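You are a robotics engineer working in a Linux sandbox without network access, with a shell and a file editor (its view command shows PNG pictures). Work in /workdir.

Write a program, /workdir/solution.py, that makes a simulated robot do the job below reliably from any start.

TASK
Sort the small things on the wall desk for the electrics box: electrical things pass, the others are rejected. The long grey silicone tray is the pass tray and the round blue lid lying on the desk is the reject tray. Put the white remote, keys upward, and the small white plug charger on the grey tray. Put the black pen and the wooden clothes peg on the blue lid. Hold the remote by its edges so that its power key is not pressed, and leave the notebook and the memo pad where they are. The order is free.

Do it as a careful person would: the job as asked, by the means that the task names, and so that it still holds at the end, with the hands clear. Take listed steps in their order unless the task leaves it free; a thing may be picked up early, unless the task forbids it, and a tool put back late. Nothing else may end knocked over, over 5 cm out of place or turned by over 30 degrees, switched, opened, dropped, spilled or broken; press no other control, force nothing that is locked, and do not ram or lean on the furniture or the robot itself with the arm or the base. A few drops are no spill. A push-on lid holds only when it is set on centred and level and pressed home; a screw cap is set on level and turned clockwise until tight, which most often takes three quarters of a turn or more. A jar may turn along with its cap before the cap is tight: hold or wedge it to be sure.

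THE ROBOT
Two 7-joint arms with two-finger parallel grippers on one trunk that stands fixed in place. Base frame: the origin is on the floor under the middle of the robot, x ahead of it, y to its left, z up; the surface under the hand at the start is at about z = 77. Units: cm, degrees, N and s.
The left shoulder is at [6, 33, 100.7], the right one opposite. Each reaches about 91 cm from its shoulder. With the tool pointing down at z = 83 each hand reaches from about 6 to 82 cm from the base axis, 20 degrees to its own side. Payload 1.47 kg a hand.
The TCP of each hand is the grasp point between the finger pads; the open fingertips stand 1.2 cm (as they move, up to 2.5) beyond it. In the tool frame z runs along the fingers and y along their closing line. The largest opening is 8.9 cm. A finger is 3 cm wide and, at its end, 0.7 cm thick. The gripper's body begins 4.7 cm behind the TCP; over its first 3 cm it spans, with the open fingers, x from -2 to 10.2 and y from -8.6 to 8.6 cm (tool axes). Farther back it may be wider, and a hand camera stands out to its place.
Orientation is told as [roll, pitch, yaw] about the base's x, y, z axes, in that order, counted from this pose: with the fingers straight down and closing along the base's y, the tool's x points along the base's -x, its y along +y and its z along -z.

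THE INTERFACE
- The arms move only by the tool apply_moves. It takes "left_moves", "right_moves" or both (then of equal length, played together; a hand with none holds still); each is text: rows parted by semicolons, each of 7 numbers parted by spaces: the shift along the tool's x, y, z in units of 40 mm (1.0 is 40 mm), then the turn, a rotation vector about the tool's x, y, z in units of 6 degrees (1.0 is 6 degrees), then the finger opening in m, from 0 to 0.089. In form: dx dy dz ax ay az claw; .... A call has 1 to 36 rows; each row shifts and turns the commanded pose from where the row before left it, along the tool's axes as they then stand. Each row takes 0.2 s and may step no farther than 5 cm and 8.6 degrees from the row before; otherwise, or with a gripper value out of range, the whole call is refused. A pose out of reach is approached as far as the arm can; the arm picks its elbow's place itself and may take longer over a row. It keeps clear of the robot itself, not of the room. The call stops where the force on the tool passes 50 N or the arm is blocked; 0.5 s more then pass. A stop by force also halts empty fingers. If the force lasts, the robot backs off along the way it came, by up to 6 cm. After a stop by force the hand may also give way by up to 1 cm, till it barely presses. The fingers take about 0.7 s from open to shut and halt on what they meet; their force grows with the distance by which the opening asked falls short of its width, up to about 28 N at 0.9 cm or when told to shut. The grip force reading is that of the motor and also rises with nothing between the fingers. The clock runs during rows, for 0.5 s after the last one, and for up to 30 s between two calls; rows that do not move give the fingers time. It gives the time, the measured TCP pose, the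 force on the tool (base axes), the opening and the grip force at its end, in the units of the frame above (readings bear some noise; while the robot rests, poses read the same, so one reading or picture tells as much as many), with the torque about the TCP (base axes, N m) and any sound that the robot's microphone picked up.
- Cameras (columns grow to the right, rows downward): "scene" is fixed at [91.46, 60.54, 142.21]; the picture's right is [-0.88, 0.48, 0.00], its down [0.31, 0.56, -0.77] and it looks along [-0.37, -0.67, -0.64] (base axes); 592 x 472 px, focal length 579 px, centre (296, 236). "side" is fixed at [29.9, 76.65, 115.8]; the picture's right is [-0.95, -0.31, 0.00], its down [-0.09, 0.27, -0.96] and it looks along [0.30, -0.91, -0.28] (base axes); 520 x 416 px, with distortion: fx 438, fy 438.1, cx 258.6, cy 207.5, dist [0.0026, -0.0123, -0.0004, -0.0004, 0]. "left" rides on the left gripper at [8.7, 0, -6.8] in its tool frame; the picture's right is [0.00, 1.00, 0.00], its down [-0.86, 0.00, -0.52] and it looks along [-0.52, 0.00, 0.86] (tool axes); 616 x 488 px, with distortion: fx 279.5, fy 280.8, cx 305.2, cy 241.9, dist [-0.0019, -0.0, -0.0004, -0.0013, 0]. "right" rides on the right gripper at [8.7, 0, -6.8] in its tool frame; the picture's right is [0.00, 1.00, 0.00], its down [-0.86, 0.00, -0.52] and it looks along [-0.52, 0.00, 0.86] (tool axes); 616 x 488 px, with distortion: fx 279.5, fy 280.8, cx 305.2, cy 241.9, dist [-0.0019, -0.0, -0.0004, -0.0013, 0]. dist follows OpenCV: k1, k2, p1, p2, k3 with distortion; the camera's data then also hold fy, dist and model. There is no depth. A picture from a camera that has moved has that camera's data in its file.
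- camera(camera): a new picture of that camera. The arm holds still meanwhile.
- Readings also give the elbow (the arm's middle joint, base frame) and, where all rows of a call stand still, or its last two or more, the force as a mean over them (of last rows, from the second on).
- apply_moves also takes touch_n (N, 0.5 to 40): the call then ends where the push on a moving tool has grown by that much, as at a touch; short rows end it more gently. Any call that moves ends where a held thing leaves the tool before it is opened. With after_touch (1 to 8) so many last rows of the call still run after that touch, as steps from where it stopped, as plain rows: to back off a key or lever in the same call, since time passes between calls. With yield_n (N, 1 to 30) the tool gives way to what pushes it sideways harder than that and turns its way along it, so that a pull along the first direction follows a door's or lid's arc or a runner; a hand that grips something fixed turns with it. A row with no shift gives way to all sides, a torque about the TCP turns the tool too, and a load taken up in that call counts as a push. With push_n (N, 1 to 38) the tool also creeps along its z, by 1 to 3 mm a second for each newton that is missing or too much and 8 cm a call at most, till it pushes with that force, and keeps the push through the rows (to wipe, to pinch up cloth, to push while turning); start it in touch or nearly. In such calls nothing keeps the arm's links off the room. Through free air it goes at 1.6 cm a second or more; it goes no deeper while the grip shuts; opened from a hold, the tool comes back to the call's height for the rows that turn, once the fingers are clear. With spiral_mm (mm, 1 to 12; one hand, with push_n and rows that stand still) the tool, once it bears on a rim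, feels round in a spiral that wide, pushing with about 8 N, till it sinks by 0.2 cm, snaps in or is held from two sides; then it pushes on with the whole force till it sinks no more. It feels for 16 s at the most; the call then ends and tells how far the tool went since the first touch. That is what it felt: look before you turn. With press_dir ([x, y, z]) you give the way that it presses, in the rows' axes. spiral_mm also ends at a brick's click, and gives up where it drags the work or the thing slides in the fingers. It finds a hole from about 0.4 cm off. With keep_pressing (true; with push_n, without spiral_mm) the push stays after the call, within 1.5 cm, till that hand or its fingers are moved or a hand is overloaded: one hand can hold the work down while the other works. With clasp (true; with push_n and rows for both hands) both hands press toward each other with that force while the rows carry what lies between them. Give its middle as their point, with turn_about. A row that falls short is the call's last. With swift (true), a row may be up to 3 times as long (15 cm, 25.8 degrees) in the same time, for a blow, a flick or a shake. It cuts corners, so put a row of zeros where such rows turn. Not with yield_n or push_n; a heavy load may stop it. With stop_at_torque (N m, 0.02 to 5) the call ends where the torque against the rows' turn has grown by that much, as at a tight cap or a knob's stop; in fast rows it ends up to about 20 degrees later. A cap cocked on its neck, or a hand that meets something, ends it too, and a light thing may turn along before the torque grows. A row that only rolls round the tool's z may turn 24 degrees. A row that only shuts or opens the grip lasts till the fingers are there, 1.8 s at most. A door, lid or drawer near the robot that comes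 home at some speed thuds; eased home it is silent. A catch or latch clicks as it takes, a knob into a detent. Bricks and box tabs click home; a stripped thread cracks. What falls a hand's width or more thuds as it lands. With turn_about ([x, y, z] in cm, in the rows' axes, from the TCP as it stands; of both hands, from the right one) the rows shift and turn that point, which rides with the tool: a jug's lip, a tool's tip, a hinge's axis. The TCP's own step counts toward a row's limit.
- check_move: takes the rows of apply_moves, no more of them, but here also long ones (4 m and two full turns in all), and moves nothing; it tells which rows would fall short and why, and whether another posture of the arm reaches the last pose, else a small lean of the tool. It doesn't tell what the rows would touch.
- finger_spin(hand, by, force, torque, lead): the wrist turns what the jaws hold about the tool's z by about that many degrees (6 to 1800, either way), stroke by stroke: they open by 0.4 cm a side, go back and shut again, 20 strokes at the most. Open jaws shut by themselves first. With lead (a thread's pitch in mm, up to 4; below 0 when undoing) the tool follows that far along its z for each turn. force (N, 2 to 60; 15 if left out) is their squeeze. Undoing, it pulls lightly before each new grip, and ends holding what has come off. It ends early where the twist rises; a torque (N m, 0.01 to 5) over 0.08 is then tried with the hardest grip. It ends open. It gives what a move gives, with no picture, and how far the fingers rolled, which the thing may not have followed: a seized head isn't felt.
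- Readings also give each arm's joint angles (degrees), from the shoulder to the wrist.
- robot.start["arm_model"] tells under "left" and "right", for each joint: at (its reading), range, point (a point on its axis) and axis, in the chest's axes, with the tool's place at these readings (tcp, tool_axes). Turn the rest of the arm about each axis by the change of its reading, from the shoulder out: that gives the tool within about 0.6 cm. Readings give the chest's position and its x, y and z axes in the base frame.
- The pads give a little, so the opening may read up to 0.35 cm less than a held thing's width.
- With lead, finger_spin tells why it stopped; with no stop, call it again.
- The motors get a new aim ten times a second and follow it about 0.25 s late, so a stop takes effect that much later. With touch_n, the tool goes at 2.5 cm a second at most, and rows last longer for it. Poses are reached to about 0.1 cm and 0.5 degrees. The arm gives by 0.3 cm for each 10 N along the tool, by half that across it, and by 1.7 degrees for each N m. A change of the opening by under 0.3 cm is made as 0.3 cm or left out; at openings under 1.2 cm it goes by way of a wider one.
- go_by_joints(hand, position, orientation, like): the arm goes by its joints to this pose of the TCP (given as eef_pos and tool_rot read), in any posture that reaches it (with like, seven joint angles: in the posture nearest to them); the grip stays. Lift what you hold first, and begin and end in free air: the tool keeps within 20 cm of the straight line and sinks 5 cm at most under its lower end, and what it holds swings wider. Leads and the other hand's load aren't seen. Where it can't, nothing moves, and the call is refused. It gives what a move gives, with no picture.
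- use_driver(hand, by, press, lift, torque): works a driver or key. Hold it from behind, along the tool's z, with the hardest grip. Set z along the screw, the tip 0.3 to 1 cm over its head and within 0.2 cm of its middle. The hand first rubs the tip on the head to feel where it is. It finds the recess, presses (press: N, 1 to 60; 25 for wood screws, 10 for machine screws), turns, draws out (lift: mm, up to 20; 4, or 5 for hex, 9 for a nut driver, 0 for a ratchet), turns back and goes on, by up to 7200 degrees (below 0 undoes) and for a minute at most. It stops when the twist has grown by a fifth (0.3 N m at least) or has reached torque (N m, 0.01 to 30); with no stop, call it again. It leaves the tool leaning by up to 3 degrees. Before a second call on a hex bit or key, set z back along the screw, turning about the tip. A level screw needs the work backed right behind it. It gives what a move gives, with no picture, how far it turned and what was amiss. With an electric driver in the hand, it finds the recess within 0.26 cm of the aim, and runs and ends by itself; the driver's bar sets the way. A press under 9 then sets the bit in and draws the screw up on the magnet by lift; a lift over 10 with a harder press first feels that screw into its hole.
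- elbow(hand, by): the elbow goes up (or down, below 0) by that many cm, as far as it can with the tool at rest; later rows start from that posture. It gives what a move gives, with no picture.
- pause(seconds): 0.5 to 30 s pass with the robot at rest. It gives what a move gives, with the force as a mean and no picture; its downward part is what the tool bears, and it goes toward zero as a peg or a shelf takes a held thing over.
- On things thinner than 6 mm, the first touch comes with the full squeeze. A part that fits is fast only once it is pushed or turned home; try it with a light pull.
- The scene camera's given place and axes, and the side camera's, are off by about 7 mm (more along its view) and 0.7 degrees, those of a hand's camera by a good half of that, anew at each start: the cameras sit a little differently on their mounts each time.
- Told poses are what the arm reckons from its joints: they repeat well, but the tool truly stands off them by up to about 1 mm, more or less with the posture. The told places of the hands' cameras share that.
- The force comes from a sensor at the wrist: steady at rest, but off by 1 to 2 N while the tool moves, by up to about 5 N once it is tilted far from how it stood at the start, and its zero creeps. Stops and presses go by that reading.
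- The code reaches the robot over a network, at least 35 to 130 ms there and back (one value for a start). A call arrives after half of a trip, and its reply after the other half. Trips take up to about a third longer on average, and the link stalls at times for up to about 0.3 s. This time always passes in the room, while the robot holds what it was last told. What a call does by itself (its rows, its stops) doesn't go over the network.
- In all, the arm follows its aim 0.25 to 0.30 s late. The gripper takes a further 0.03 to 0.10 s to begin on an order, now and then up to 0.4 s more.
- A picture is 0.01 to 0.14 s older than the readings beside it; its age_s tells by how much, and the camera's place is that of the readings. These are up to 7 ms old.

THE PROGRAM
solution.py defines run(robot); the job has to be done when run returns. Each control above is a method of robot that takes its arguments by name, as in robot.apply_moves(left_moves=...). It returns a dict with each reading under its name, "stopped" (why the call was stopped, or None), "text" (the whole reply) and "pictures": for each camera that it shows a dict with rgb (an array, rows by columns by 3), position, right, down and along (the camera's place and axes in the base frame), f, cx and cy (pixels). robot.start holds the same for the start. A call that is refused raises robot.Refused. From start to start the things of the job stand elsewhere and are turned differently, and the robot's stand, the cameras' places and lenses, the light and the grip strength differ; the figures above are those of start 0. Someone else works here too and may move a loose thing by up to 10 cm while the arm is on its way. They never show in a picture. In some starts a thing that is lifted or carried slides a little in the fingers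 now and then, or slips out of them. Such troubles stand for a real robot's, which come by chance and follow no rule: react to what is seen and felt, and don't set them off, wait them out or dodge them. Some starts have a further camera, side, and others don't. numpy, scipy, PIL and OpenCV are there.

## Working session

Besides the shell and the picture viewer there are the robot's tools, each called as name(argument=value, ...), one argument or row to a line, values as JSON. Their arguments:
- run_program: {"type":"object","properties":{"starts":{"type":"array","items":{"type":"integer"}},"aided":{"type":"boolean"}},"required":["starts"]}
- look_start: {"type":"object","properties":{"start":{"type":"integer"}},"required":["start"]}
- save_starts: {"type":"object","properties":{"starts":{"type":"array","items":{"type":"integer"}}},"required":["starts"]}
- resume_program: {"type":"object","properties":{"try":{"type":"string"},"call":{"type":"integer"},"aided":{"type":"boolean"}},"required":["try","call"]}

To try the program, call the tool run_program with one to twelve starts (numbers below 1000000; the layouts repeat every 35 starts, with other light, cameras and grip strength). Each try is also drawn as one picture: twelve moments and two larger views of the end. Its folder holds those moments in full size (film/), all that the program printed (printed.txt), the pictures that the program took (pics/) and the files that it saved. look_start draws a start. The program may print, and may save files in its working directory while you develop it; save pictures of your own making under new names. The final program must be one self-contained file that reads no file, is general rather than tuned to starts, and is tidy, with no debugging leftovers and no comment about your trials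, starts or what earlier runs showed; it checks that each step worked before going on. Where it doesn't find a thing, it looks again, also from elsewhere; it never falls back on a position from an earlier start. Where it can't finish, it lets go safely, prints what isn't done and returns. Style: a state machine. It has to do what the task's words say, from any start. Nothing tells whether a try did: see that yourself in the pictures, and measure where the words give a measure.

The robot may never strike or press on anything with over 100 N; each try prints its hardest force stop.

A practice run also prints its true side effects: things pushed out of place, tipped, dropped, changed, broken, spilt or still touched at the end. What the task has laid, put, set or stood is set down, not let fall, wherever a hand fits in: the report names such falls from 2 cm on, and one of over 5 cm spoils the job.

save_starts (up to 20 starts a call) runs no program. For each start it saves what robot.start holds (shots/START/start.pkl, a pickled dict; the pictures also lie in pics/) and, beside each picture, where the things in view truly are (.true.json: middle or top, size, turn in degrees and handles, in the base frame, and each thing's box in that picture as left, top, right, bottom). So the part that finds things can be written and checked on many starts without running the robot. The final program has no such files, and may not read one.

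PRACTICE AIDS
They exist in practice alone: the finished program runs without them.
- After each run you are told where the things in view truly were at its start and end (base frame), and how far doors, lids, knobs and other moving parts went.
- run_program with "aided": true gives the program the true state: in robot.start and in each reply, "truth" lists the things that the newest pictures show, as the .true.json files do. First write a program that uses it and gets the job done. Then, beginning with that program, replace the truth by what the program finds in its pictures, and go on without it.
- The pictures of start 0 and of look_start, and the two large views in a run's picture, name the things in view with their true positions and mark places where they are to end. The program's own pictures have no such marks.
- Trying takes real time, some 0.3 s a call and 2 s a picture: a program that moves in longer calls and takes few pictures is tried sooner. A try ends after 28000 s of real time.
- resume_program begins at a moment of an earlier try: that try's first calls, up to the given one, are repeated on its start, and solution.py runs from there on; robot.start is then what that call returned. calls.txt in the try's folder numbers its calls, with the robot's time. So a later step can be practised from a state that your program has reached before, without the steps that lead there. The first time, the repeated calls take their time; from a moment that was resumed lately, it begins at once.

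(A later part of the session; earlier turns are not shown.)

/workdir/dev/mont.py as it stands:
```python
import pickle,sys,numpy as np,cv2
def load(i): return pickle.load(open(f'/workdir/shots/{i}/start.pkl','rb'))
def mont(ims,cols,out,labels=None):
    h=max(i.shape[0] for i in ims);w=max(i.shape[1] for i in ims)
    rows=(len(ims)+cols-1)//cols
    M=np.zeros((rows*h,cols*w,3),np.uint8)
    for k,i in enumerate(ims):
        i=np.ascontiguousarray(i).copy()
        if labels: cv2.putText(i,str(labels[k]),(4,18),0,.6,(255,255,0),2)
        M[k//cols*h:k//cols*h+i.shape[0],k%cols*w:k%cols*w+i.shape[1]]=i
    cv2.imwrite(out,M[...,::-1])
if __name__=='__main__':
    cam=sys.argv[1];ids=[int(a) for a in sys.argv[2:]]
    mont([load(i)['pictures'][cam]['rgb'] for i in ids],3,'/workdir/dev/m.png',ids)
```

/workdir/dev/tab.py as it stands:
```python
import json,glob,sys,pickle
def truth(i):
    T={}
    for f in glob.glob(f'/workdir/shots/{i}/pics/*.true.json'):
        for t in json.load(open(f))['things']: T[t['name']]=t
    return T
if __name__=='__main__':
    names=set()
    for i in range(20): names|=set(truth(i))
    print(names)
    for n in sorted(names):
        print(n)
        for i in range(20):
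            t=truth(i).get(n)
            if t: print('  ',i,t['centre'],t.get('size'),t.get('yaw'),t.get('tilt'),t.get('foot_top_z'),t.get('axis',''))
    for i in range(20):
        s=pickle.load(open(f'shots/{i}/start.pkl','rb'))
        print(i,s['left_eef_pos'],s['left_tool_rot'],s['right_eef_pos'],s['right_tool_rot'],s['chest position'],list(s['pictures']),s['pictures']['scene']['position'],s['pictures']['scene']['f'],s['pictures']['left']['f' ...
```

View /workdir/dev/m1.png

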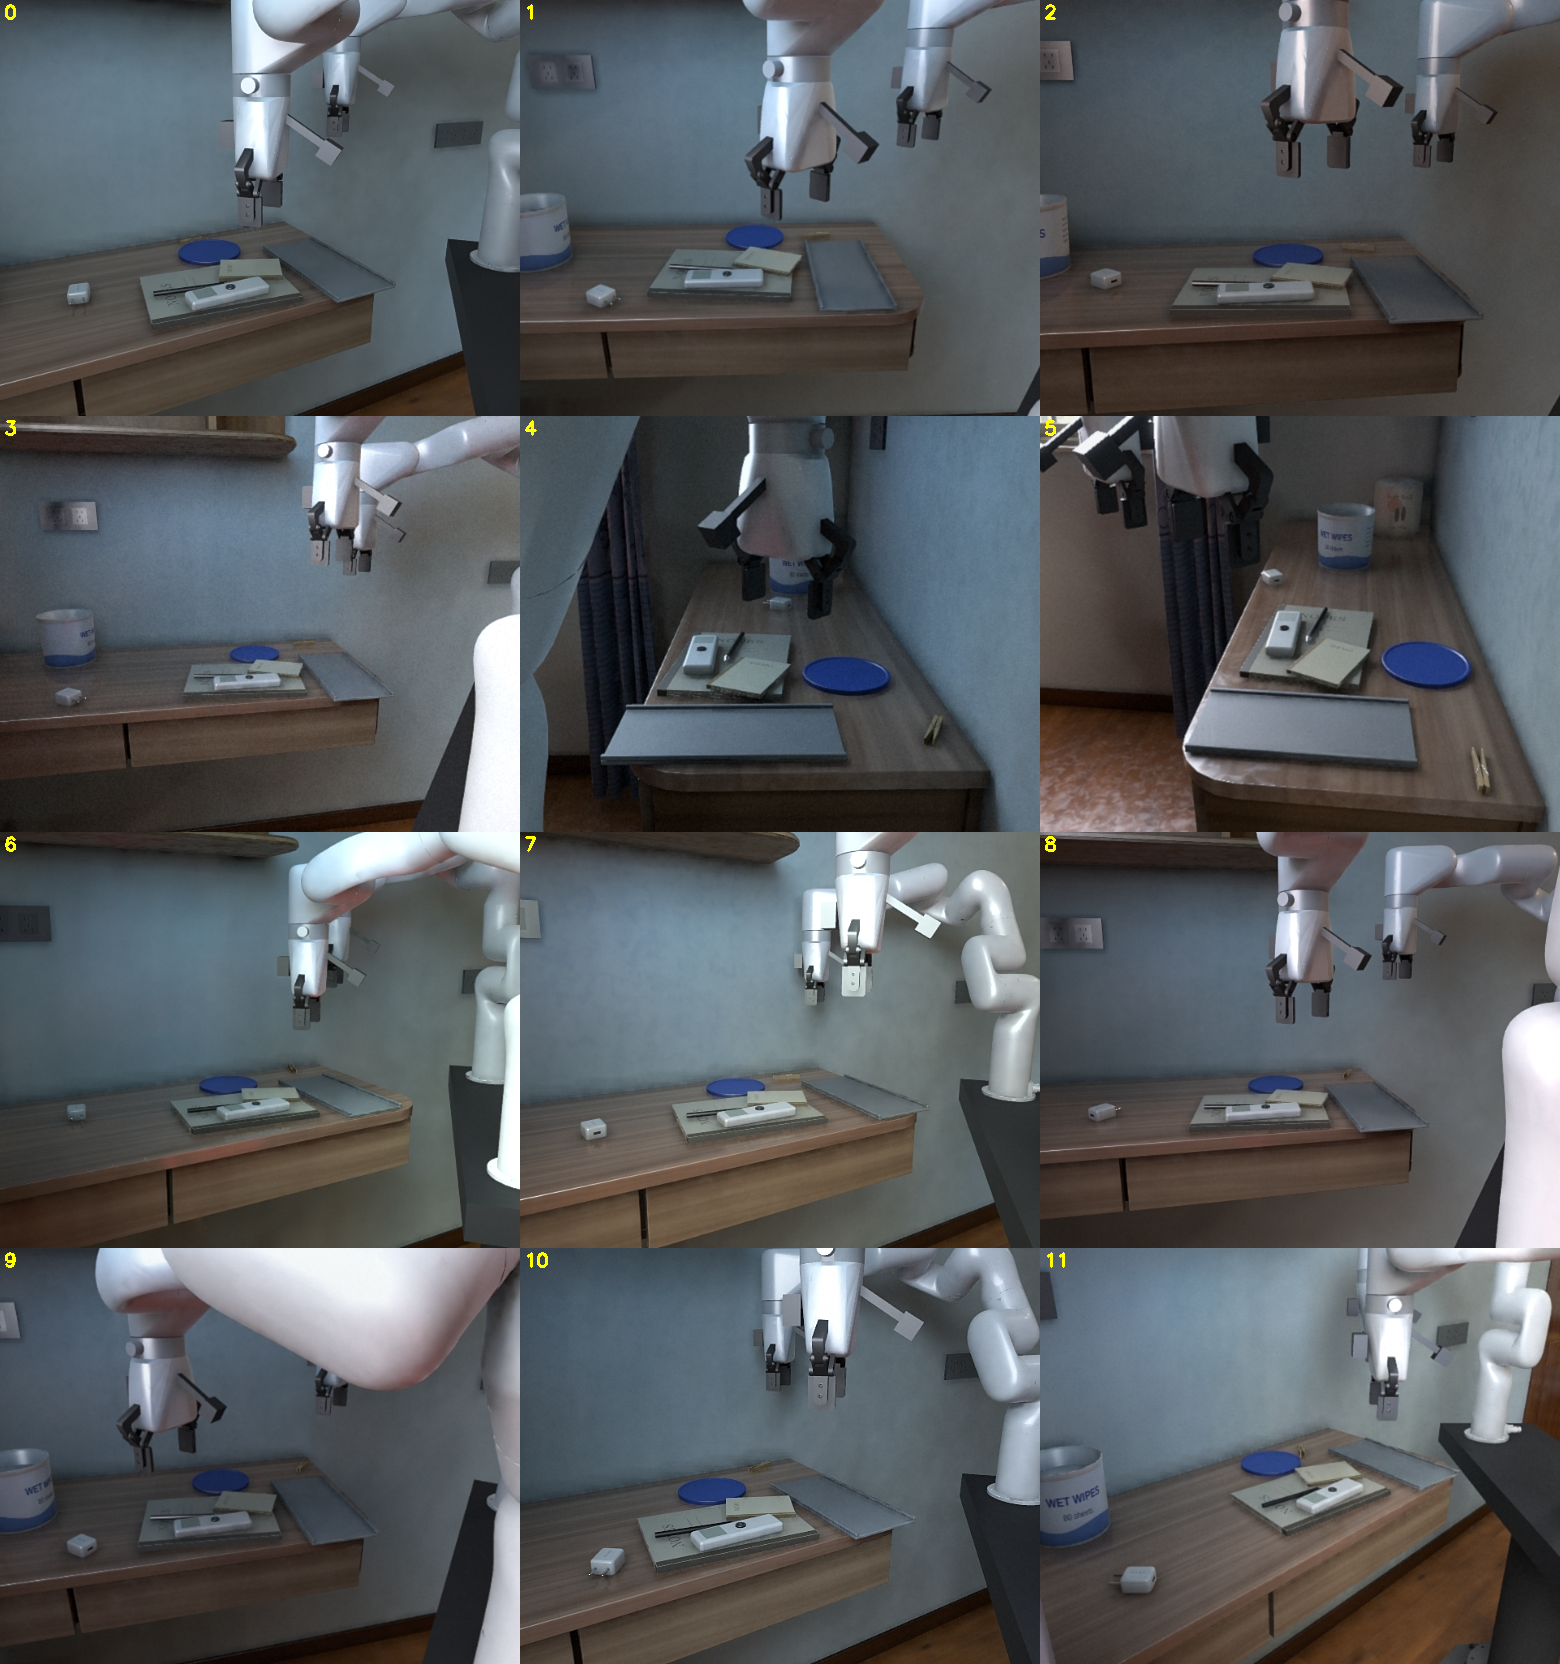

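View /workdir/dev/m2.png

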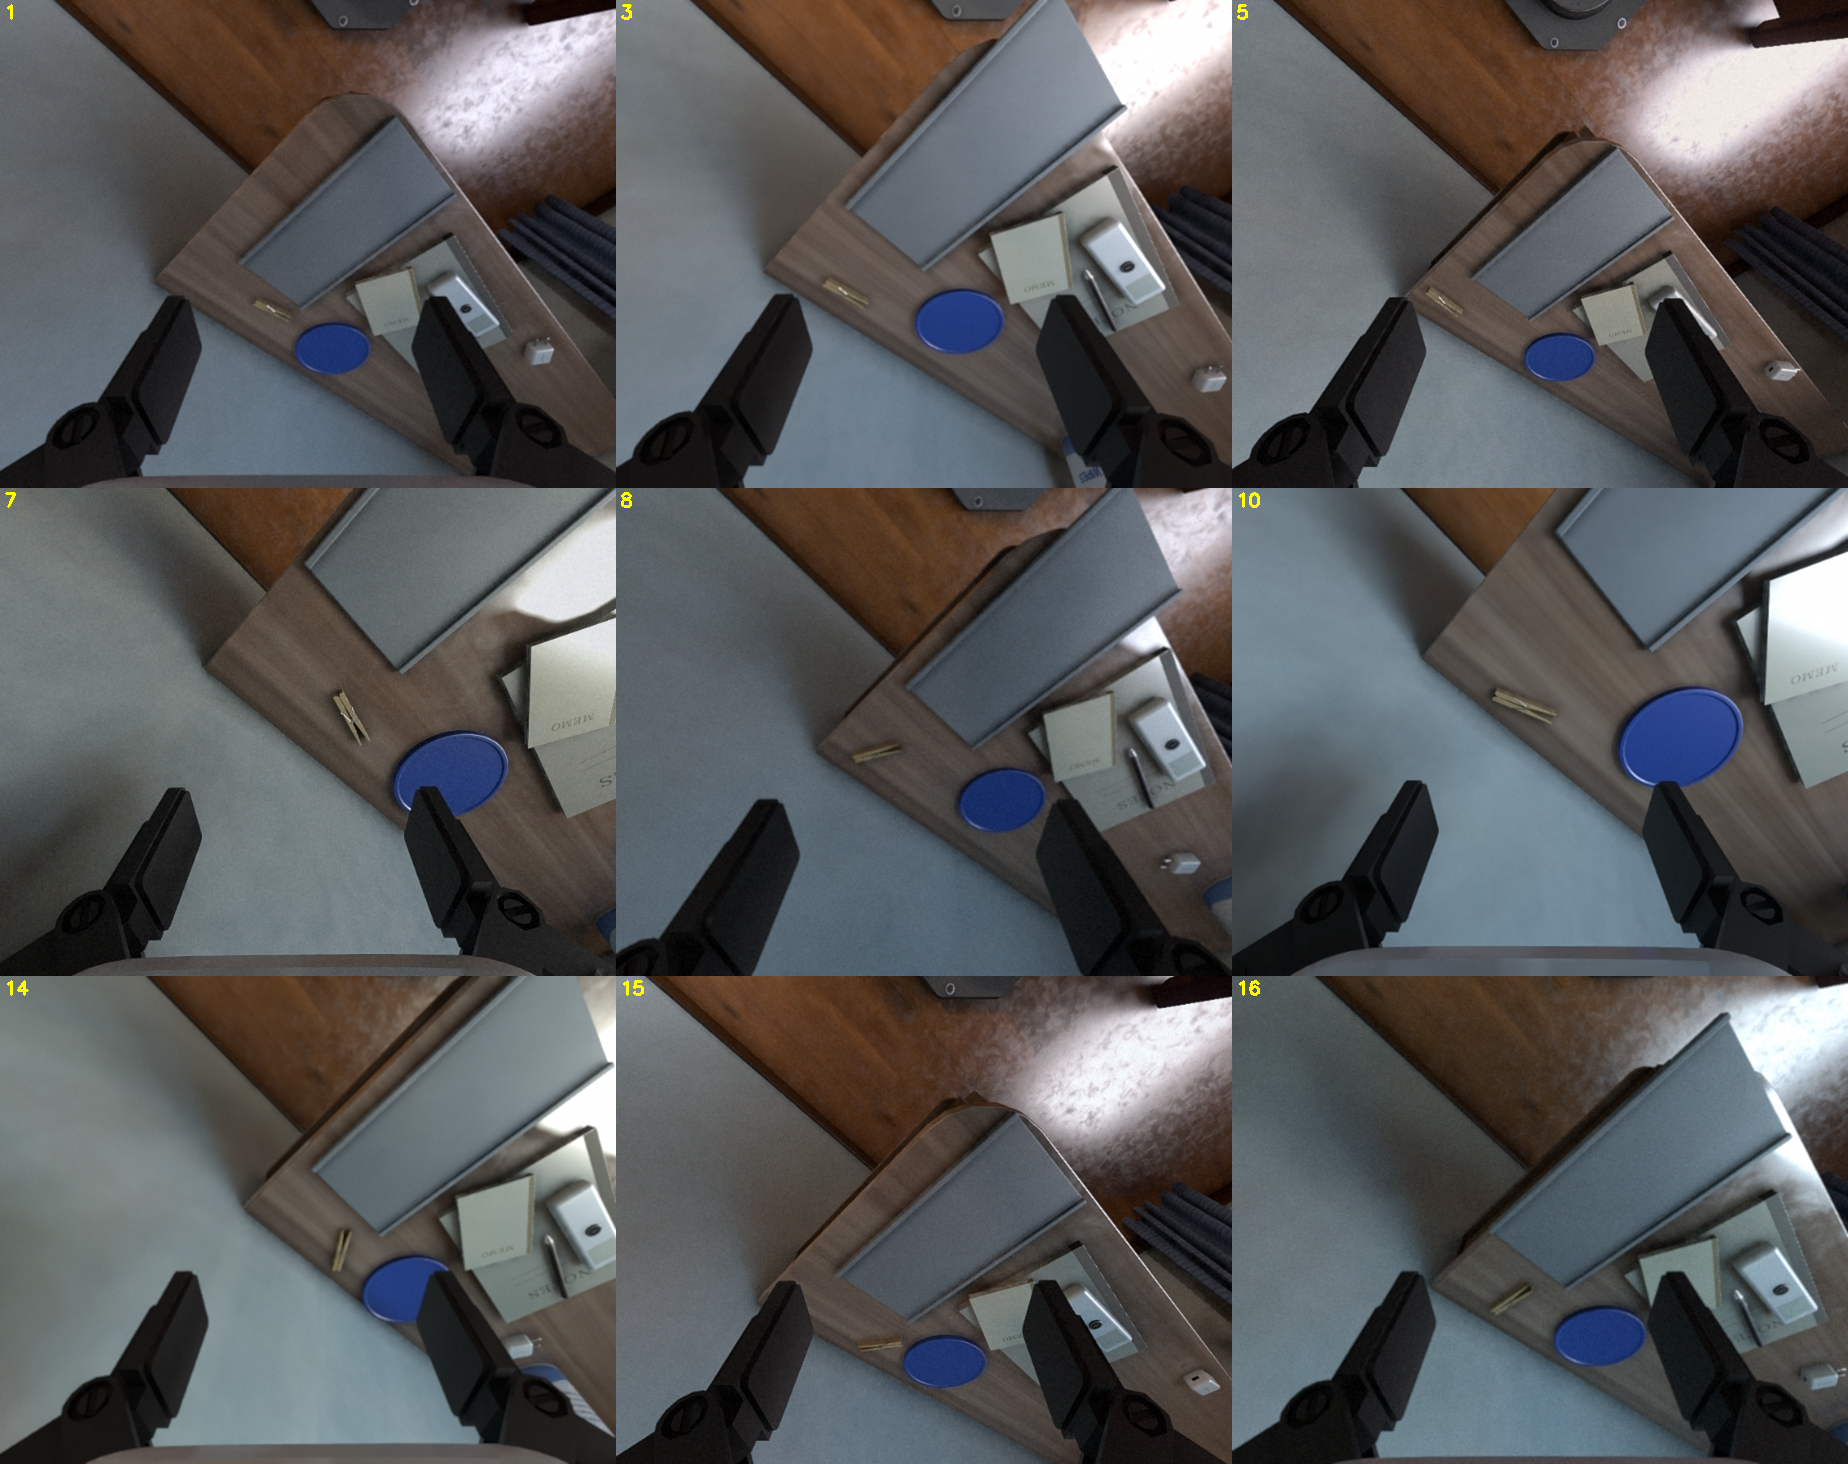

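```bash
cd /workdir; cat > dev/geo.py <<'E'
import numpy as np,cv2,pickle,json,glob
from mont import load,mont
from tab import truth
def proj(p,P):
    P=np.asarray(P,float);d=P-p['position']
    x=d@p['right'];y=d@p['down'];z=d@p['along']
    z=np.where(z<1e-3,1e-3,z)
    x=x/z;y=y/z
    if 'dist' in p:
        k1,k2,p1,p2,k3=p['dist'];r=np.minimum(x*x+y*y,4);g=1+k1*r+k2*r*r+k3*r**3
        x,y=x*g+2*p1*x*y+p2*(r+2*x*x),y*g+p1*(r+2*y*y)+2*p2*x*y
    return np.stack([p['f']*x+p['cx'],p.get('fy',p['f'])*y+p['cy']],-1)
def ray(p,uv):
    uv=np.asarray(uv,float).reshape(-1,1,2)
    K=np.array([[p['f'],0,p['cx']],[0,p.get('fy',p['f']),p['cy']],[0,0,1]])
    n=cv2.undistortPoints(uv,K,np.array(p.get('dist',[0]*5),float)).reshape(-1,2)
    return n[:,:1]*p['right']+n[:,1:]*p['down']+p['along']
def back(p,uv,z):
    r=ray(p,uv);return p['position']+r*((z-p['position'][2])/r[:,2:])
def ortho(p,z=77,u=(5,115),v=(15,80),res=.2):
    U,V=np.meshgrid(np.arange(u[0],u[1],res),np.arange(v[0],v[1],res))
    s=2**-.5
    P=np.stack([(U+V)*s,(U-V)*s,np.full(U.shape,z)],-1)
    m=proj(p,P).astype(np.float32)
    return cv2.remap(p['rgb'],m[...,0],m[...,1],cv2.INTER_LINEAR)
def uv(c): return np.array([c[0]+c[1],c[0]-c[1]])*2**-.5
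E
cd dev; python3 -c "
from geo import *
ims=[];L=[]
for i in [0,3,6,8,14,15]:
    s=load(i)
    for c in ['scene','right','left']:
        o=ortho(s['pictures'][c])
        for v in range(20,80,10): cv2.putText(o,str(v),(0,int((v-15)/.2)),0,.4,(0,255,0)); cv2.line(o,(0,int((v-15)/.2)),(30,int((v-15)/.2)),(0,255,0))
        for u in range(10,115,10): cv2.putText(o,str(u),(int((u-5)/.2),320),0,.4,(0,255,0))
        for n,t in truth(i).items():
            q=uv(t['centre']); cv2.circle(o,(int((q[0]-5)/.2),int((q[1]-15)/.2)),2,(255,0,0),-1)
        ims.append(o);L.append(f'{i}{c}')
mont(ims,3,'m.png',L)
for i in range(20):
    T=truth(i); print(i,*[(n[:6],uv(T[n]['centre']).round(1).tolist()) for n in ['right desk drawer','blue tub lid','silicone iron rest','clothes peg','plug charger','notebook'] if n in T])
"
```

```text
0 ('right ', [46.4, 42.3]) ('blue t', [43.0, 57.3]) ('silico', [24.0, 38.7]) ('clothe', [43.8, 66.5]) ('plug c', [72.6, 46.0]) ('notebo', [48.5, 38.2])
1 ('right ', [46.5, 47.3]) ('blue t', [48.1, 65.5]) ('silico', [29.1, 47.0]) ('clothe', [32.7, 65.3]) ('plug c', [75.2, 36.6]) ('notebo', [53.6, 46.4])
2 ('right ', [46.4, 42.3]) ('blue t', [43.0, 57.3]) ('silico', [24.0, 38.7]) ('clothe', [27.3, 62.2]) ('plug c', [76.5, 45.4]) ('notebo', [48.5, 38.2])
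3 ('right ', [46.4, 42.3]) ('blue t', [43.0, 57.0]) ('silico', [24.0, 38.5]) ('clothe', [25.9, 64.3]) ('plug c', [86.0, 32.4]) ('notebo', [48.5, 37.9])
4 ('right ', [46.4, 42.3]) ('blue t', [43.0, 57.6]) ('silico', [24.0, 39.1]) ('clothe', [23.9, 66.9]) ('plug c', [83.5, 47.3]) ('notebo', [48.5, 38.5])
5 ('blue t', [50.9, 60.5]) ('silico', [32.0, 42.0]) ('clothe', [25.2, 64.0]) ('plug c', [86.4, 29.1]) ('notebo', [56.4, 41.4])
6 ('right ', [51.4, 27.2]) ('blue t', [53.3, 45.5]) ('silico', [34.3, 26.9]) ('clothe', [30.3, 52.3]) ('plug c', [91.0, 37.8]) ('notebo', [58.8, 26.4])
7 ('right ', [46.5, 37.3]) ('blue t', [46.3, 55.5]) ('silico', [22.7, 36.8]) ('clothe', [30.4, 58.3]) ('plug c', [80.2, 40.6]) ('notebo', [51.8, 36.4])
8 ('right ', [46.4, 42.3]) ('blue t', [43.1, 56.8]) ('silico', [24.0, 38.3]) ('clothe', [21.0, 63.6]) ('plug c', [80.7, 41.6]) ('notebo', [48.5, 37.6])
9 ('right ', [51.4, 37.3]) ('blue t', [48.0, 53.0]) ('silico', [29.0, 34.5]) ('clothe', [24.5, 58.1]) ('plug c', [78.5, 29.1]) ('notebo', [53.5, 33.9])
10 ('right ', [46.4, 42.3]) ('blue t', [43.0, 57.3]) ('silico', [24.0, 38.7]) ('clothe', [26.2, 66.5]) ('plug c', [69.2, 34.7]) ('notebo', [48.5, 38.2])
11 ('right ', [46.4, 32.2]) ('blue t', [46.7, 50.5]) ('silico', [25.5, 31.2]) ('clothe', [35.4, 51.2]) ('plug c', [92.3, 28.8]) ('notebo', [52.2, 31.4])
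12 ('blue t', [43.1, 62.0]) ('silico', [24.0, 43.5]) ('clothe', [21.2, 61.5]) ('plug c', [72.6, 39.0]) ('notebo', [48.5, 42.9])
13 ('right ', [46.5, 47.3]) ('blue t', [46.0, 65.5]) ('silico', [27.0, 47.0]) ('clothe', [30.8, 69.2]) ('plug c', [82.7, 44.4]) ('notebo', [51.5, 46.4])
14 ('blue t', [43.0, 63.6]) ('silico', [24.0, 45.2]) ('clothe', [28.8, 65.8]) ('plug c', [68.8, 56.2]) ('notebo', [48.5, 44.5])
15 ('right ', [51.4, 47.3]) ('blue t', [50.6, 65.5]) ('silico', [31.6, 47.0]) ('clothe', [39.4, 69.4]) ('plug c', [88.6, 35.4]) ('notebo', [56.1, 46.4])
16 ('blue t', [45.0, 65.5]) ('silico', [26.0, 47.0]) ('clothe', [28.6, 68.7]) ('plug c', [80.3, 43.4]) ('notebo', [50.5, 46.4])
17 ('right ', [51.4, 37.3]) ('blue t', [45.2, 55.5]) ('silico', [26.2, 37.0]) ('clothe', [34.3, 62.4]) ('plug c', [77.5, 43.8]) ('notebo', [50.7, 36.4])
18 ('right ', [51.4, 37.3]) ('blue t', [48.1, 51.5]) ('silico', [29.0, 33.0]) ('clothe', [29.6, 61.0]) ('plug c', [87.3, 29.1]) ('notebo', [53.5, 32.4])
19 ('right ', [46.5, 37.3]) ('blue t', [43.0, 58.5]) ('silico', [24.0, 40.1]) ('clothe', [30.5, 59.0]) ('plug c', [68.5, 38.4]) ('notebo', [48.5, 39.5])
```

View /workdir/dev/m.png

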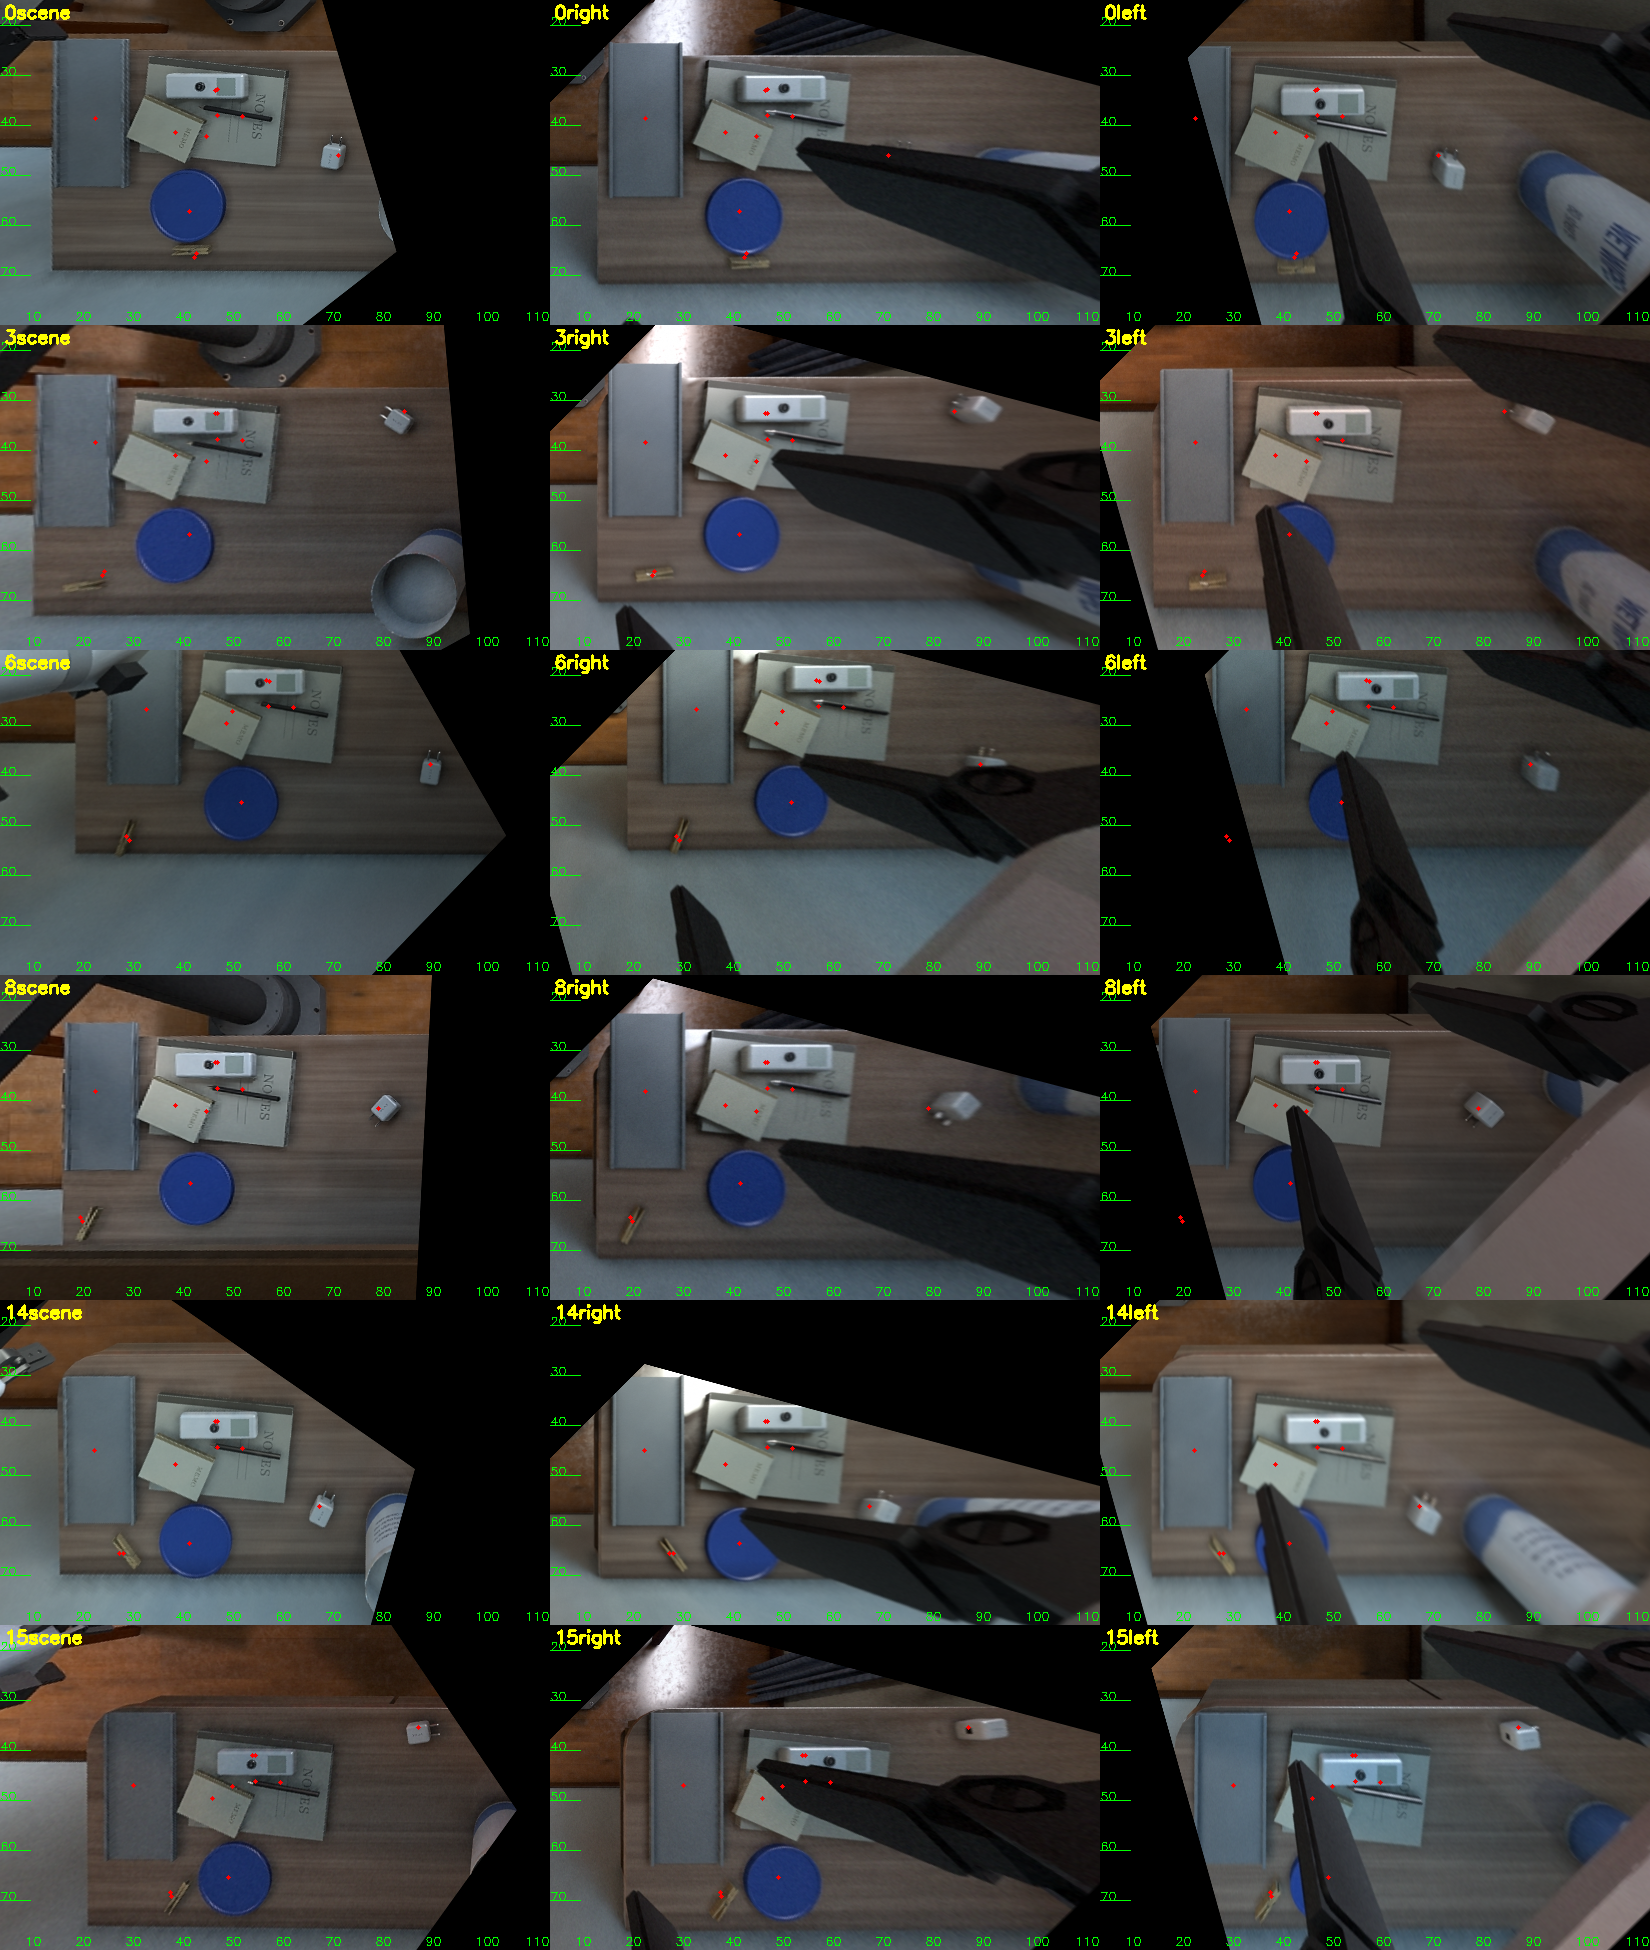

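```bash
cd /workdir; cat > dev/base.py <<'E'
import numpy as np, pickle, time
from scipy.spatial.transform import Rotation as Rot
R0=np.diag([-1.,1,-1])
def rpy(r,p,y): return Rot.from_euler('xyz',[r,p,y],degrees=True).as_matrix()@R0
def torpy(R): return Rot.from_matrix(R@R0).as_euler('xyz',degrees=True)
def Rz(a): return Rot.from_euler('z',a,degrees=True).as_matrix()
def Ry(a): return Rot.from_euler('y',a,degrees=True).as_matrix()
def Rx(a): return Rot.from_euler('x',a,degrees=True).as_matrix()
class B:
    def __init__(s,robot):
        s.r=robot; s.last=robot.start; s.log=[]; s.gap={'left':.089,'right':.089}
    def pose(s,h): return np.array(s.last[h+'_eef_pos']),rpy(*s.last[h+'_tool_rot'])
    def rec(s,r,tag):
        s.last=r; s.log.append((tag,r))
        print(tag,'|',r['stopped'],list(r.get('pictures',{})),r.get('clock'))
        return r
    def rows(s,p0,Ra,p1,Rb,gap,step=3.,turn=8.):
        rv=Rot.from_matrix(Ra.T@Rb).as_rotvec(degrees=True)
        n=int(max(1,np.ceil(np.linalg.norm(p1-p0)/step),np.ceil(np.linalg.norm(rv)/turn)))
        out=[]
        for i in range(n):
            R=Ra@Rot.from_rotvec(rv*i/n,degrees=True).as_matrix()
            out.append([*(R.T@(p1-p0)/n/4),*(rv/n/6),gap])
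        return out
    def txt(s,rows): return '; '.join(' '.join(f'{v:.5f}' for v in r) for r in rows)
    def go(s,h,p,R=None,gap=None,step=3.,**kw):
        p0,Ra=s.pose(h); R=Ra if R is None else R
        if gap is not None: s.gap[h]=gap
        rows=s.rows(p0,Ra,np.array(p,float),R,s.gap[h],step)
        r=s.rec(s.r.apply_moves(**{h+'_moves':s.txt(rows)},**kw),f'go {h} {np.round(p,2)} {torpy(R).round(1)}')
        p1,Rb=s.pose(h)
        print('   err',(p1-p).round(2),np.round(Rot.from_matrix(Rb@R.T).as_rotvec(degrees=True),2),r[h+'_joint angles'],r[h+'_elbow'],r[h+'_contact_force'],r[h+'_finger_gap'],r[h+'_grip_force'])
        return r
    def cam(s,c):
        r=s.r.camera(camera=c); s.log.append(('cam '+c,r)); return r
    def save(s): pickle.dump(s.log,open('log.pkl','wb'))
E
cat dev/base.py > solution.py; cat >> solution.py <<'E'
def run(robot):
    b=B(robot)
    try:
        r=b.go('right',[40,-14,100],rpy(0,0,0))
        print(r['text'])
        r=b.cam('scene'); print(list(r),r['text'])
        # left camera looks at the right hand from its side
        b.go('left',[40,22,104],rpy(0,0,60))
        b.go('left',[40,20,104],Rx(-50)@rpy(0,0,90)@np.eye(3))
        b.cam('left')
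        b.go('right',[40,-14,100],rpy(0,0,-90))
        b.cam('left')
        for g in (.06,.03,.0):
            b.go('right',[40,-14,100],gap=g);b.go('right',[40,-14,100],gap=g)
            b.cam('left');b.cam('right')
        b.go('right',[40,-14,100],rpy(0,0,-180),gap=.089)
        b.cam('left')
        rows=b.rows(*b.pose('right'),np.array([95,-10,90.]),b.pose('right')[1],.089)
        r=robot.check_move(right_moves=b.txt(rows)); print(r)
    finally: b.save()
E
```

```text
(no output)
```

run_program(
  starts=[0],
  aided=true,
)

```text
start 0: the program ran to its end; ended at 18 s after 22 calls; force stops 0; side effects: none; picture: runs/002_start0/film.png
truly, at the start (base frame, cm): air conditioner remote middle [57.6, 11.0, 79.1], turned -45.0 degrees; silicone iron rest middle [44.4, -10.4, 77.6], turned 45.0 degrees; pen middle [65.0, 10.7, 78.7], turned -55.0 degrees; blue tub lid middle [70.9, -10.1, 77.5], turned -45.0 degrees; clothes peg middle [78.0, -16.0, 77.5], turned 47.0 degrees; plug charger middle [83.9, 18.8, 78.2], turned 126.0 degrees; power key middle [57.3, 10.6, 80.2], slid to -0.0 (shut 0.0, open 0.2); notebook middle [61.3, 7.3, 77.6], turned -51.0 degrees; memo pad middle [57.6, -1.0, 78.6], turned -69.0 degrees; right desk drawer middle [62.7, 2.9, 68.0], slid to 0.0 (shut 0.0, open 28.0); peg jaw middle [77.8, -15.2, 77.5], turned to -0.0 degrees (shut 0.0, open 15.0)
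truly, at the end (base frame, cm): air conditioner remote middle [57.6, 11.0, 79.1], turned -45.0 degrees; silicone iron rest middle [44.4, -10.4, 77.6], turned 45.0 degrees; pen middle [65.0, 10.7, 78.7], turned -55.0 degrees; blue tub lid middle [70.9, -10.1, 77.5], turned -45.0 degrees; clothes peg middle [78.0, -16.0, 77.5], turned 47.0 degrees; plug charger middle [83.9, 18.8, 78.2], turned 126.0 degrees; memo pad middle [57.6, -1.0, 78.6], turned -69.0 degrees; power key middle [57.3, 10.6, 80.2], slid to -0.0 (shut 0.0, open 0.2); notebook middle [61.3, 7.3, 77.6], turned -51.0 degrees; right desk drawer middle [62.7, 2.9, 68.0], slid to 0.0 (shut 0.0, open 28.0); peg jaw middle [77.8, -15.2, 77.5], turned to -0.0 degrees (shut 0.0, open 15.0)
truly, parts that move: power key slides from 0 (shut) to 2 (open) mm: -0 at the start, -0 to -0 on the way, -0 at the end; right desk drawer slides from 0 (shut) to 280 (open) mm: 0 at the start, 0 to 0 on the way, 0 at the end; peg jaw turns from 0 (shut) to 15 (open) degrees: -0 at the start, -0 to -0 on the way, -0 at the end
[0. 0. 0.] [52.3, -17.9, -20.7, 128.5, -6.6, 68.4, -55.1] [4.79, -37.6, 130.1] [-0.2, 0.3, -0.4] 0.0 23.2
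go right [ 40 -14 100] [  0.    0.1 -90. ] | None [] 15.1
   err [-0.04 -0.02  0.02] [0. 0. 0.] [52.3, -17.9, -20.7, 128.5, -6.6, 68.4, -55.1] [4.79, -37.6, 130.1] [-0.1, 0.1, -0.2] 0.0 22.6
go right [ 40 -14 100] [   0.    0. -180.] | None [] 18.2
   err [ 0.06 -0.02 -0.03] [ 0.1 -0.1 -0.2] [38.2, -16.8, -8.2, 128.6, -2.5, 67.9, 31.5] [3.72, -35.71, 130.33] [0.2, -0.2, 0.0] 8.88 0.1
{'stopped': None, 'text': 'right hand would fall short: row 12, 13, 14, 15, 16, 17, 18, 19 (row 12: the arm is stretched; short by 2.1 cm and 0.0 degrees; no clear posture reaches the last pose from here)', 'right hand would fall short': 'row 12, 13, 14, 15, 16, 17, 18, 19 (row 12: the arm is stretched; short by 2.1 cm and 0.0 degrees; no clear posture reaches the last pose from here)', 'truth': [{'name': 'air conditioner remote', 'centre': [57.6, 11.0, 79.1], 'size': [4.8, 15.0, 1.9], 'yaw': -45.0, 'tilt': 0, 'foot_top_z': [78.2, 80.1]}, {'name': 'silicone iron rest', 'centre': [44.4, -10.4, 77.6], 'size': [14.0, 29.6, 1.2], 'yaw': 45.0, 'tilt': 0, 'foot_top_z': [77.0, 78.2]}, {'name': 'pen', 'centre': [65.0, 10.7, 78.7], 'size': [1.0, 14.0, 1.0], 'yaw': -55.0, 'tilt': 0, 'foot_top_z': [78.2, 79.1]}, {'name': 'blue tub lid', 'centre': [70.9, -10.1, 77.5], 'size': [14.6, 14.6, 1.0], 'yaw': -45.0, 'tilt': 0, 'foot_top_z': [77.0, 77.9]}, {'name': 'clothes peg', 'centre': [78.0, -16.0, 77.5], 'size': [7.2, 0.6, 1.0], 'yaw': 47.0, 'tilt': 0, 'foot_top_z': [77.0, 78.0]}, {'name': 'plug charger', 'centre': [83.9, 18.8, 78.2], 'size': [6.2, 3.6, 2.4], 'yaw': 126.0, 'tilt': 0, 'foot_top_z': [77.0, 79.4]}, {'name': 'memo pad', 'centre': [57.6, -1.0, 78.6], 'size': [9.0, 12.5, 0.8], 'yaw': -69.0, 'tilt': 0, 'foot_top_z': [78.2, 79.0]}, {'name': 'power key', 'centre': [57.3, 10.6, 80.2], 'handles': [[57.3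, 10.6, 80.4]], 'moves': 'slides', 'axis': [0.0, 0.0, -1.0], 'now': -0.0, 'shut_open': [0.0, 0.2]}, {'name': 'notebook', 'centre': [61.3, 7.3, 77.6], 'size': [19.0, 27.0, 1.2], 'yaw': -51.0, 'tilt': 0, 'foot_top_z': [77.0, 78.2]}, {'name': 'right desk drawer', 'centre': [62.7, 2.9, 68.0], 'handles': [[53.3, 12.3, 63.2]], 'moves': 'slides', 'axis': [-0.71, 0.71, 0.0], 'now': 0.0, 'shut_open': [0.0, 28.0]}, {'name': 'peg jaw', 'centre': [77.8, -15.2, 77.5], 'moves': 'turns', 'axis': [0.0, 0.0, 1.0], 'pivot': [77.8, -15.8, 77.5], 'now': -0.0, 'shut_open': [0.0, 15.0]}], 'pictures': {}}
```

```bash
cd /workdir; ls -R runs | head -60; cat runs/002_start0/printed.txt | cut -c1-260 | head -70; cat runs/002_start0/calls.txt | cut -c1-200
```

```text
runs:
002_start0

runs/002_start0:
calls.txt
film
film.png
log.pkl
pics
printed.txt
solution.py

runs/002_start0/film:
00_0s.png
01_0s.png
02_1s.png
03_1s.png
04_1s.png
05_9s.png
06_9s.png
07_14s.png
08_14s.png
09_14s.png
10_18s.png
11_18s.png

runs/002_start0/pics:
000_left.json
000_left.png
000_right.json
000_right.png
000_scene.json
000_scene.png
000_side.json
000_side.png
002_scene.json
002_scene.png
005_left.json
005_left.png
008_left.json
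008_left.png
011_left.json
011_left.png
012_right.json
012_right.png
015_left.json
015_left.png
016_right.json
016_right.png
020_left.json
020_left.png
021_right.json
021_right.png
023_left.json
023_left.png
go right [ 40 -14 100] [0. 0. 0.] | None [] 1.2
   err [-0.09 -0.09 -0.06] [0. 0. 0.] [65.6, -20.1, -32.2, 128.4, -11.3, 69.2, -141.0] [6.1, -39.49, 129.69] [-0.7, -0.2, 0.2] 8.88 0.1
clock: 1.2
left_eef_pos: [47.96, 21.1, 98.85]
left_tool_rot: [0.0, -0.1, 0.0]
left_contact_force: [0.0, -0.2, -0.1]
left_wrist_torque: [0.02, 0.0, -0.01]
left_finger_gap: 8.88
left_grip_force: 0.0
left_joint angles: [43.0, -8.0, -25.9, 121.3, -3.8, 65.9, -161.1]
left_elbow: [8.0, 34.31, 130.41]
right_eef_pos: [39.91, -14.09, 99.94]
right_tool_rot: [0.0, 0.0, 0.0]
right_contact_force: [-0.7, -0.2, 0.2]
right_wrist_torque: [0.02, -0.1, 0.01]
right_finger_gap: 8.88
right_grip_force: 0.1
right_joint angles: [65.6, -20.1, -32.2, 128.4, -11.3, 69.2, -141.0]
right_elbow: [6.1, -39.49, 129.69]
right joints allow a turn about the tool's z of: [330.0, -80.0]
chest position: [-0.01, -0.02, 100.7]
chest axes: [[1.0, 0.0, 0.0001], [0.0, 1.0, 0.0001], [-0.0001, -0.0001, 1.0]]
['stopped', 'text', 'taken', 'truth', 'pictures'] taken
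go left [ 40  22 104] [ 0.  0. 60.] | None [] 3.5
   err [ 0.07  0.   -0.09] [ 0.07 -0.27 -0.2 ] [34.5, -24.6, -13.6, 128.2, -6.0, 75.7, -96.6] [0.48, 38.33, 129.51] [0.0, -0.2, -0.2] 8.88 0.0
go left [ 40  20 104] [-0. 50. 90.] | None [] 5.7
   err [-0.03  0.04  0.1 ] [-0.2   0.26  0.19] [34.1, -30.8, -35.1, 140.6, 36.1, 67.3, -101.9] [-1.7, 41.91, 128.1] [-0.2, 0.1, 0.0] 8.88 0.0
go right [ 40 -14 100] [  0.   0. -90.] | None [] 8.8
   err [0.05 0.02 0.02] [ 0.1 -0.  -0.1] [50.2, -17.5, -18.8, 128.3, -5.9, 68.3, -55.5] [4.69, -37.19, 130.11] [-0.3, 0.2, -0.1] 8.88 0.0
go right [ 40 -14 100] [  0.    0.1 -90.1] | None [] 10.0
   err [0.03 0.05 0.01] [-0.   0.   0.1] [50.2, -17.5, -18.8, 128.4, -5.9, 68.3, -55.6] [4.69, -37.19, 130.11] [-0.1, 0.4, -0.1] 6.01 0.1
go right [ 40 -14 100] [  0.    0.1 -90. ] | None [] 10.8
   err [-0.03 -0.04 -0.01] [0. 0. 0.] [50.1, -17.7, -18.8, 128.5, -6.0, 68.3, -55.6] [4.59, -37.31, 130.1] [-0.3, 0.2, -0.1] 6.01 0.0
go right [ 40 -14 100] [  0.    0.1 -90. ] | None [] 12.0
   err [-0.03 -0.03 -0.01] [0. 0. 0.] [50.2, -17.7, -18.8, 128.5, -6.0, 68.3, -55.6] [4.59, -37.31, 130.1] [-0.1, 0.4, -0.1] 3.0 0.0
go right [ 40 -14 100] [  0.    0.1 -90. ] | None [] 12.8
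   err [0.04 0.06 0.01] [0. 0. 0.] [50.2, -17.5, -18.8, 128.4, -5.9, 68.3, -55.6] [4.7, -37.19, 130.1] [-0.1, 0.0, -0.3] 3.0 0.1
go right [ 40 -14 100] [  0.    0.1 -90. ] | None [] 14.3
   err [-0.04 -0.02  0.01] [0. 0. 0.] [52.3, -17.9, -20.7, 128.5, -6.6, 68.4, -55.1] [4.79, -37.6, 130.1] [-0.2, 0.3, -0.4] 0.0 23.2
go right [ 40 -14 100] [  0.    0.1 -90. ] | None [] 15.1
   err [-0.04 -0.02  0.02] [0. 0. 0.] [52.3, -17.9, -20.7, 128.5, -6.6, 68.4, -55.1] [4.79, -37.6, 130.1] [-0.1, 0.1, -0.2] 0.0 22.6
go right [ 40 -14 100] [   0.    0. -180.] | None [] 18.2
   err [ 0.06 -0.02 -0.03] [ 0.1 -0.1 -0.2] [38.2, -16.8, -8.2, 128.6, -2.5, 67.9, 31.5] [3.72, -35.71, 130.33] [0.2, -0.2, 0.0] 8.88 0.1
{'stopped': None, 'text': 'right hand would fall short: row 12, 13, 14, 15, 16, 17, 18, 19 (row 12: the arm is stretched; short by 2.1 cm and 0.0 degrees; no clear posture reaches the last pose from here)', 'right hand would fall short': 'row 12, 13, 14, 15, 1
1 1.2 s apply_moves
2 1.3 s camera
3 3.5 s apply_moves
4 5.7 s apply_moves
5 5.8 s camera
6 8.8 s apply_moves
7 8.8 s camera
8 10.0 s apply_moves
9 10.8 s apply_moves
10 10.9 s camera
11 11.0 s camera
12 12.0 s apply_moves
13 12.8 s apply_moves
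14 12.8 s camera
15 13.1 s camera
16 14.3 s apply_moves
17 15.1 s apply_moves
18 15.2 s camera
19 15.2 s camera
20 18.2 s apply_moves
21 18.3 s camera
22 18.4 s check_move
```

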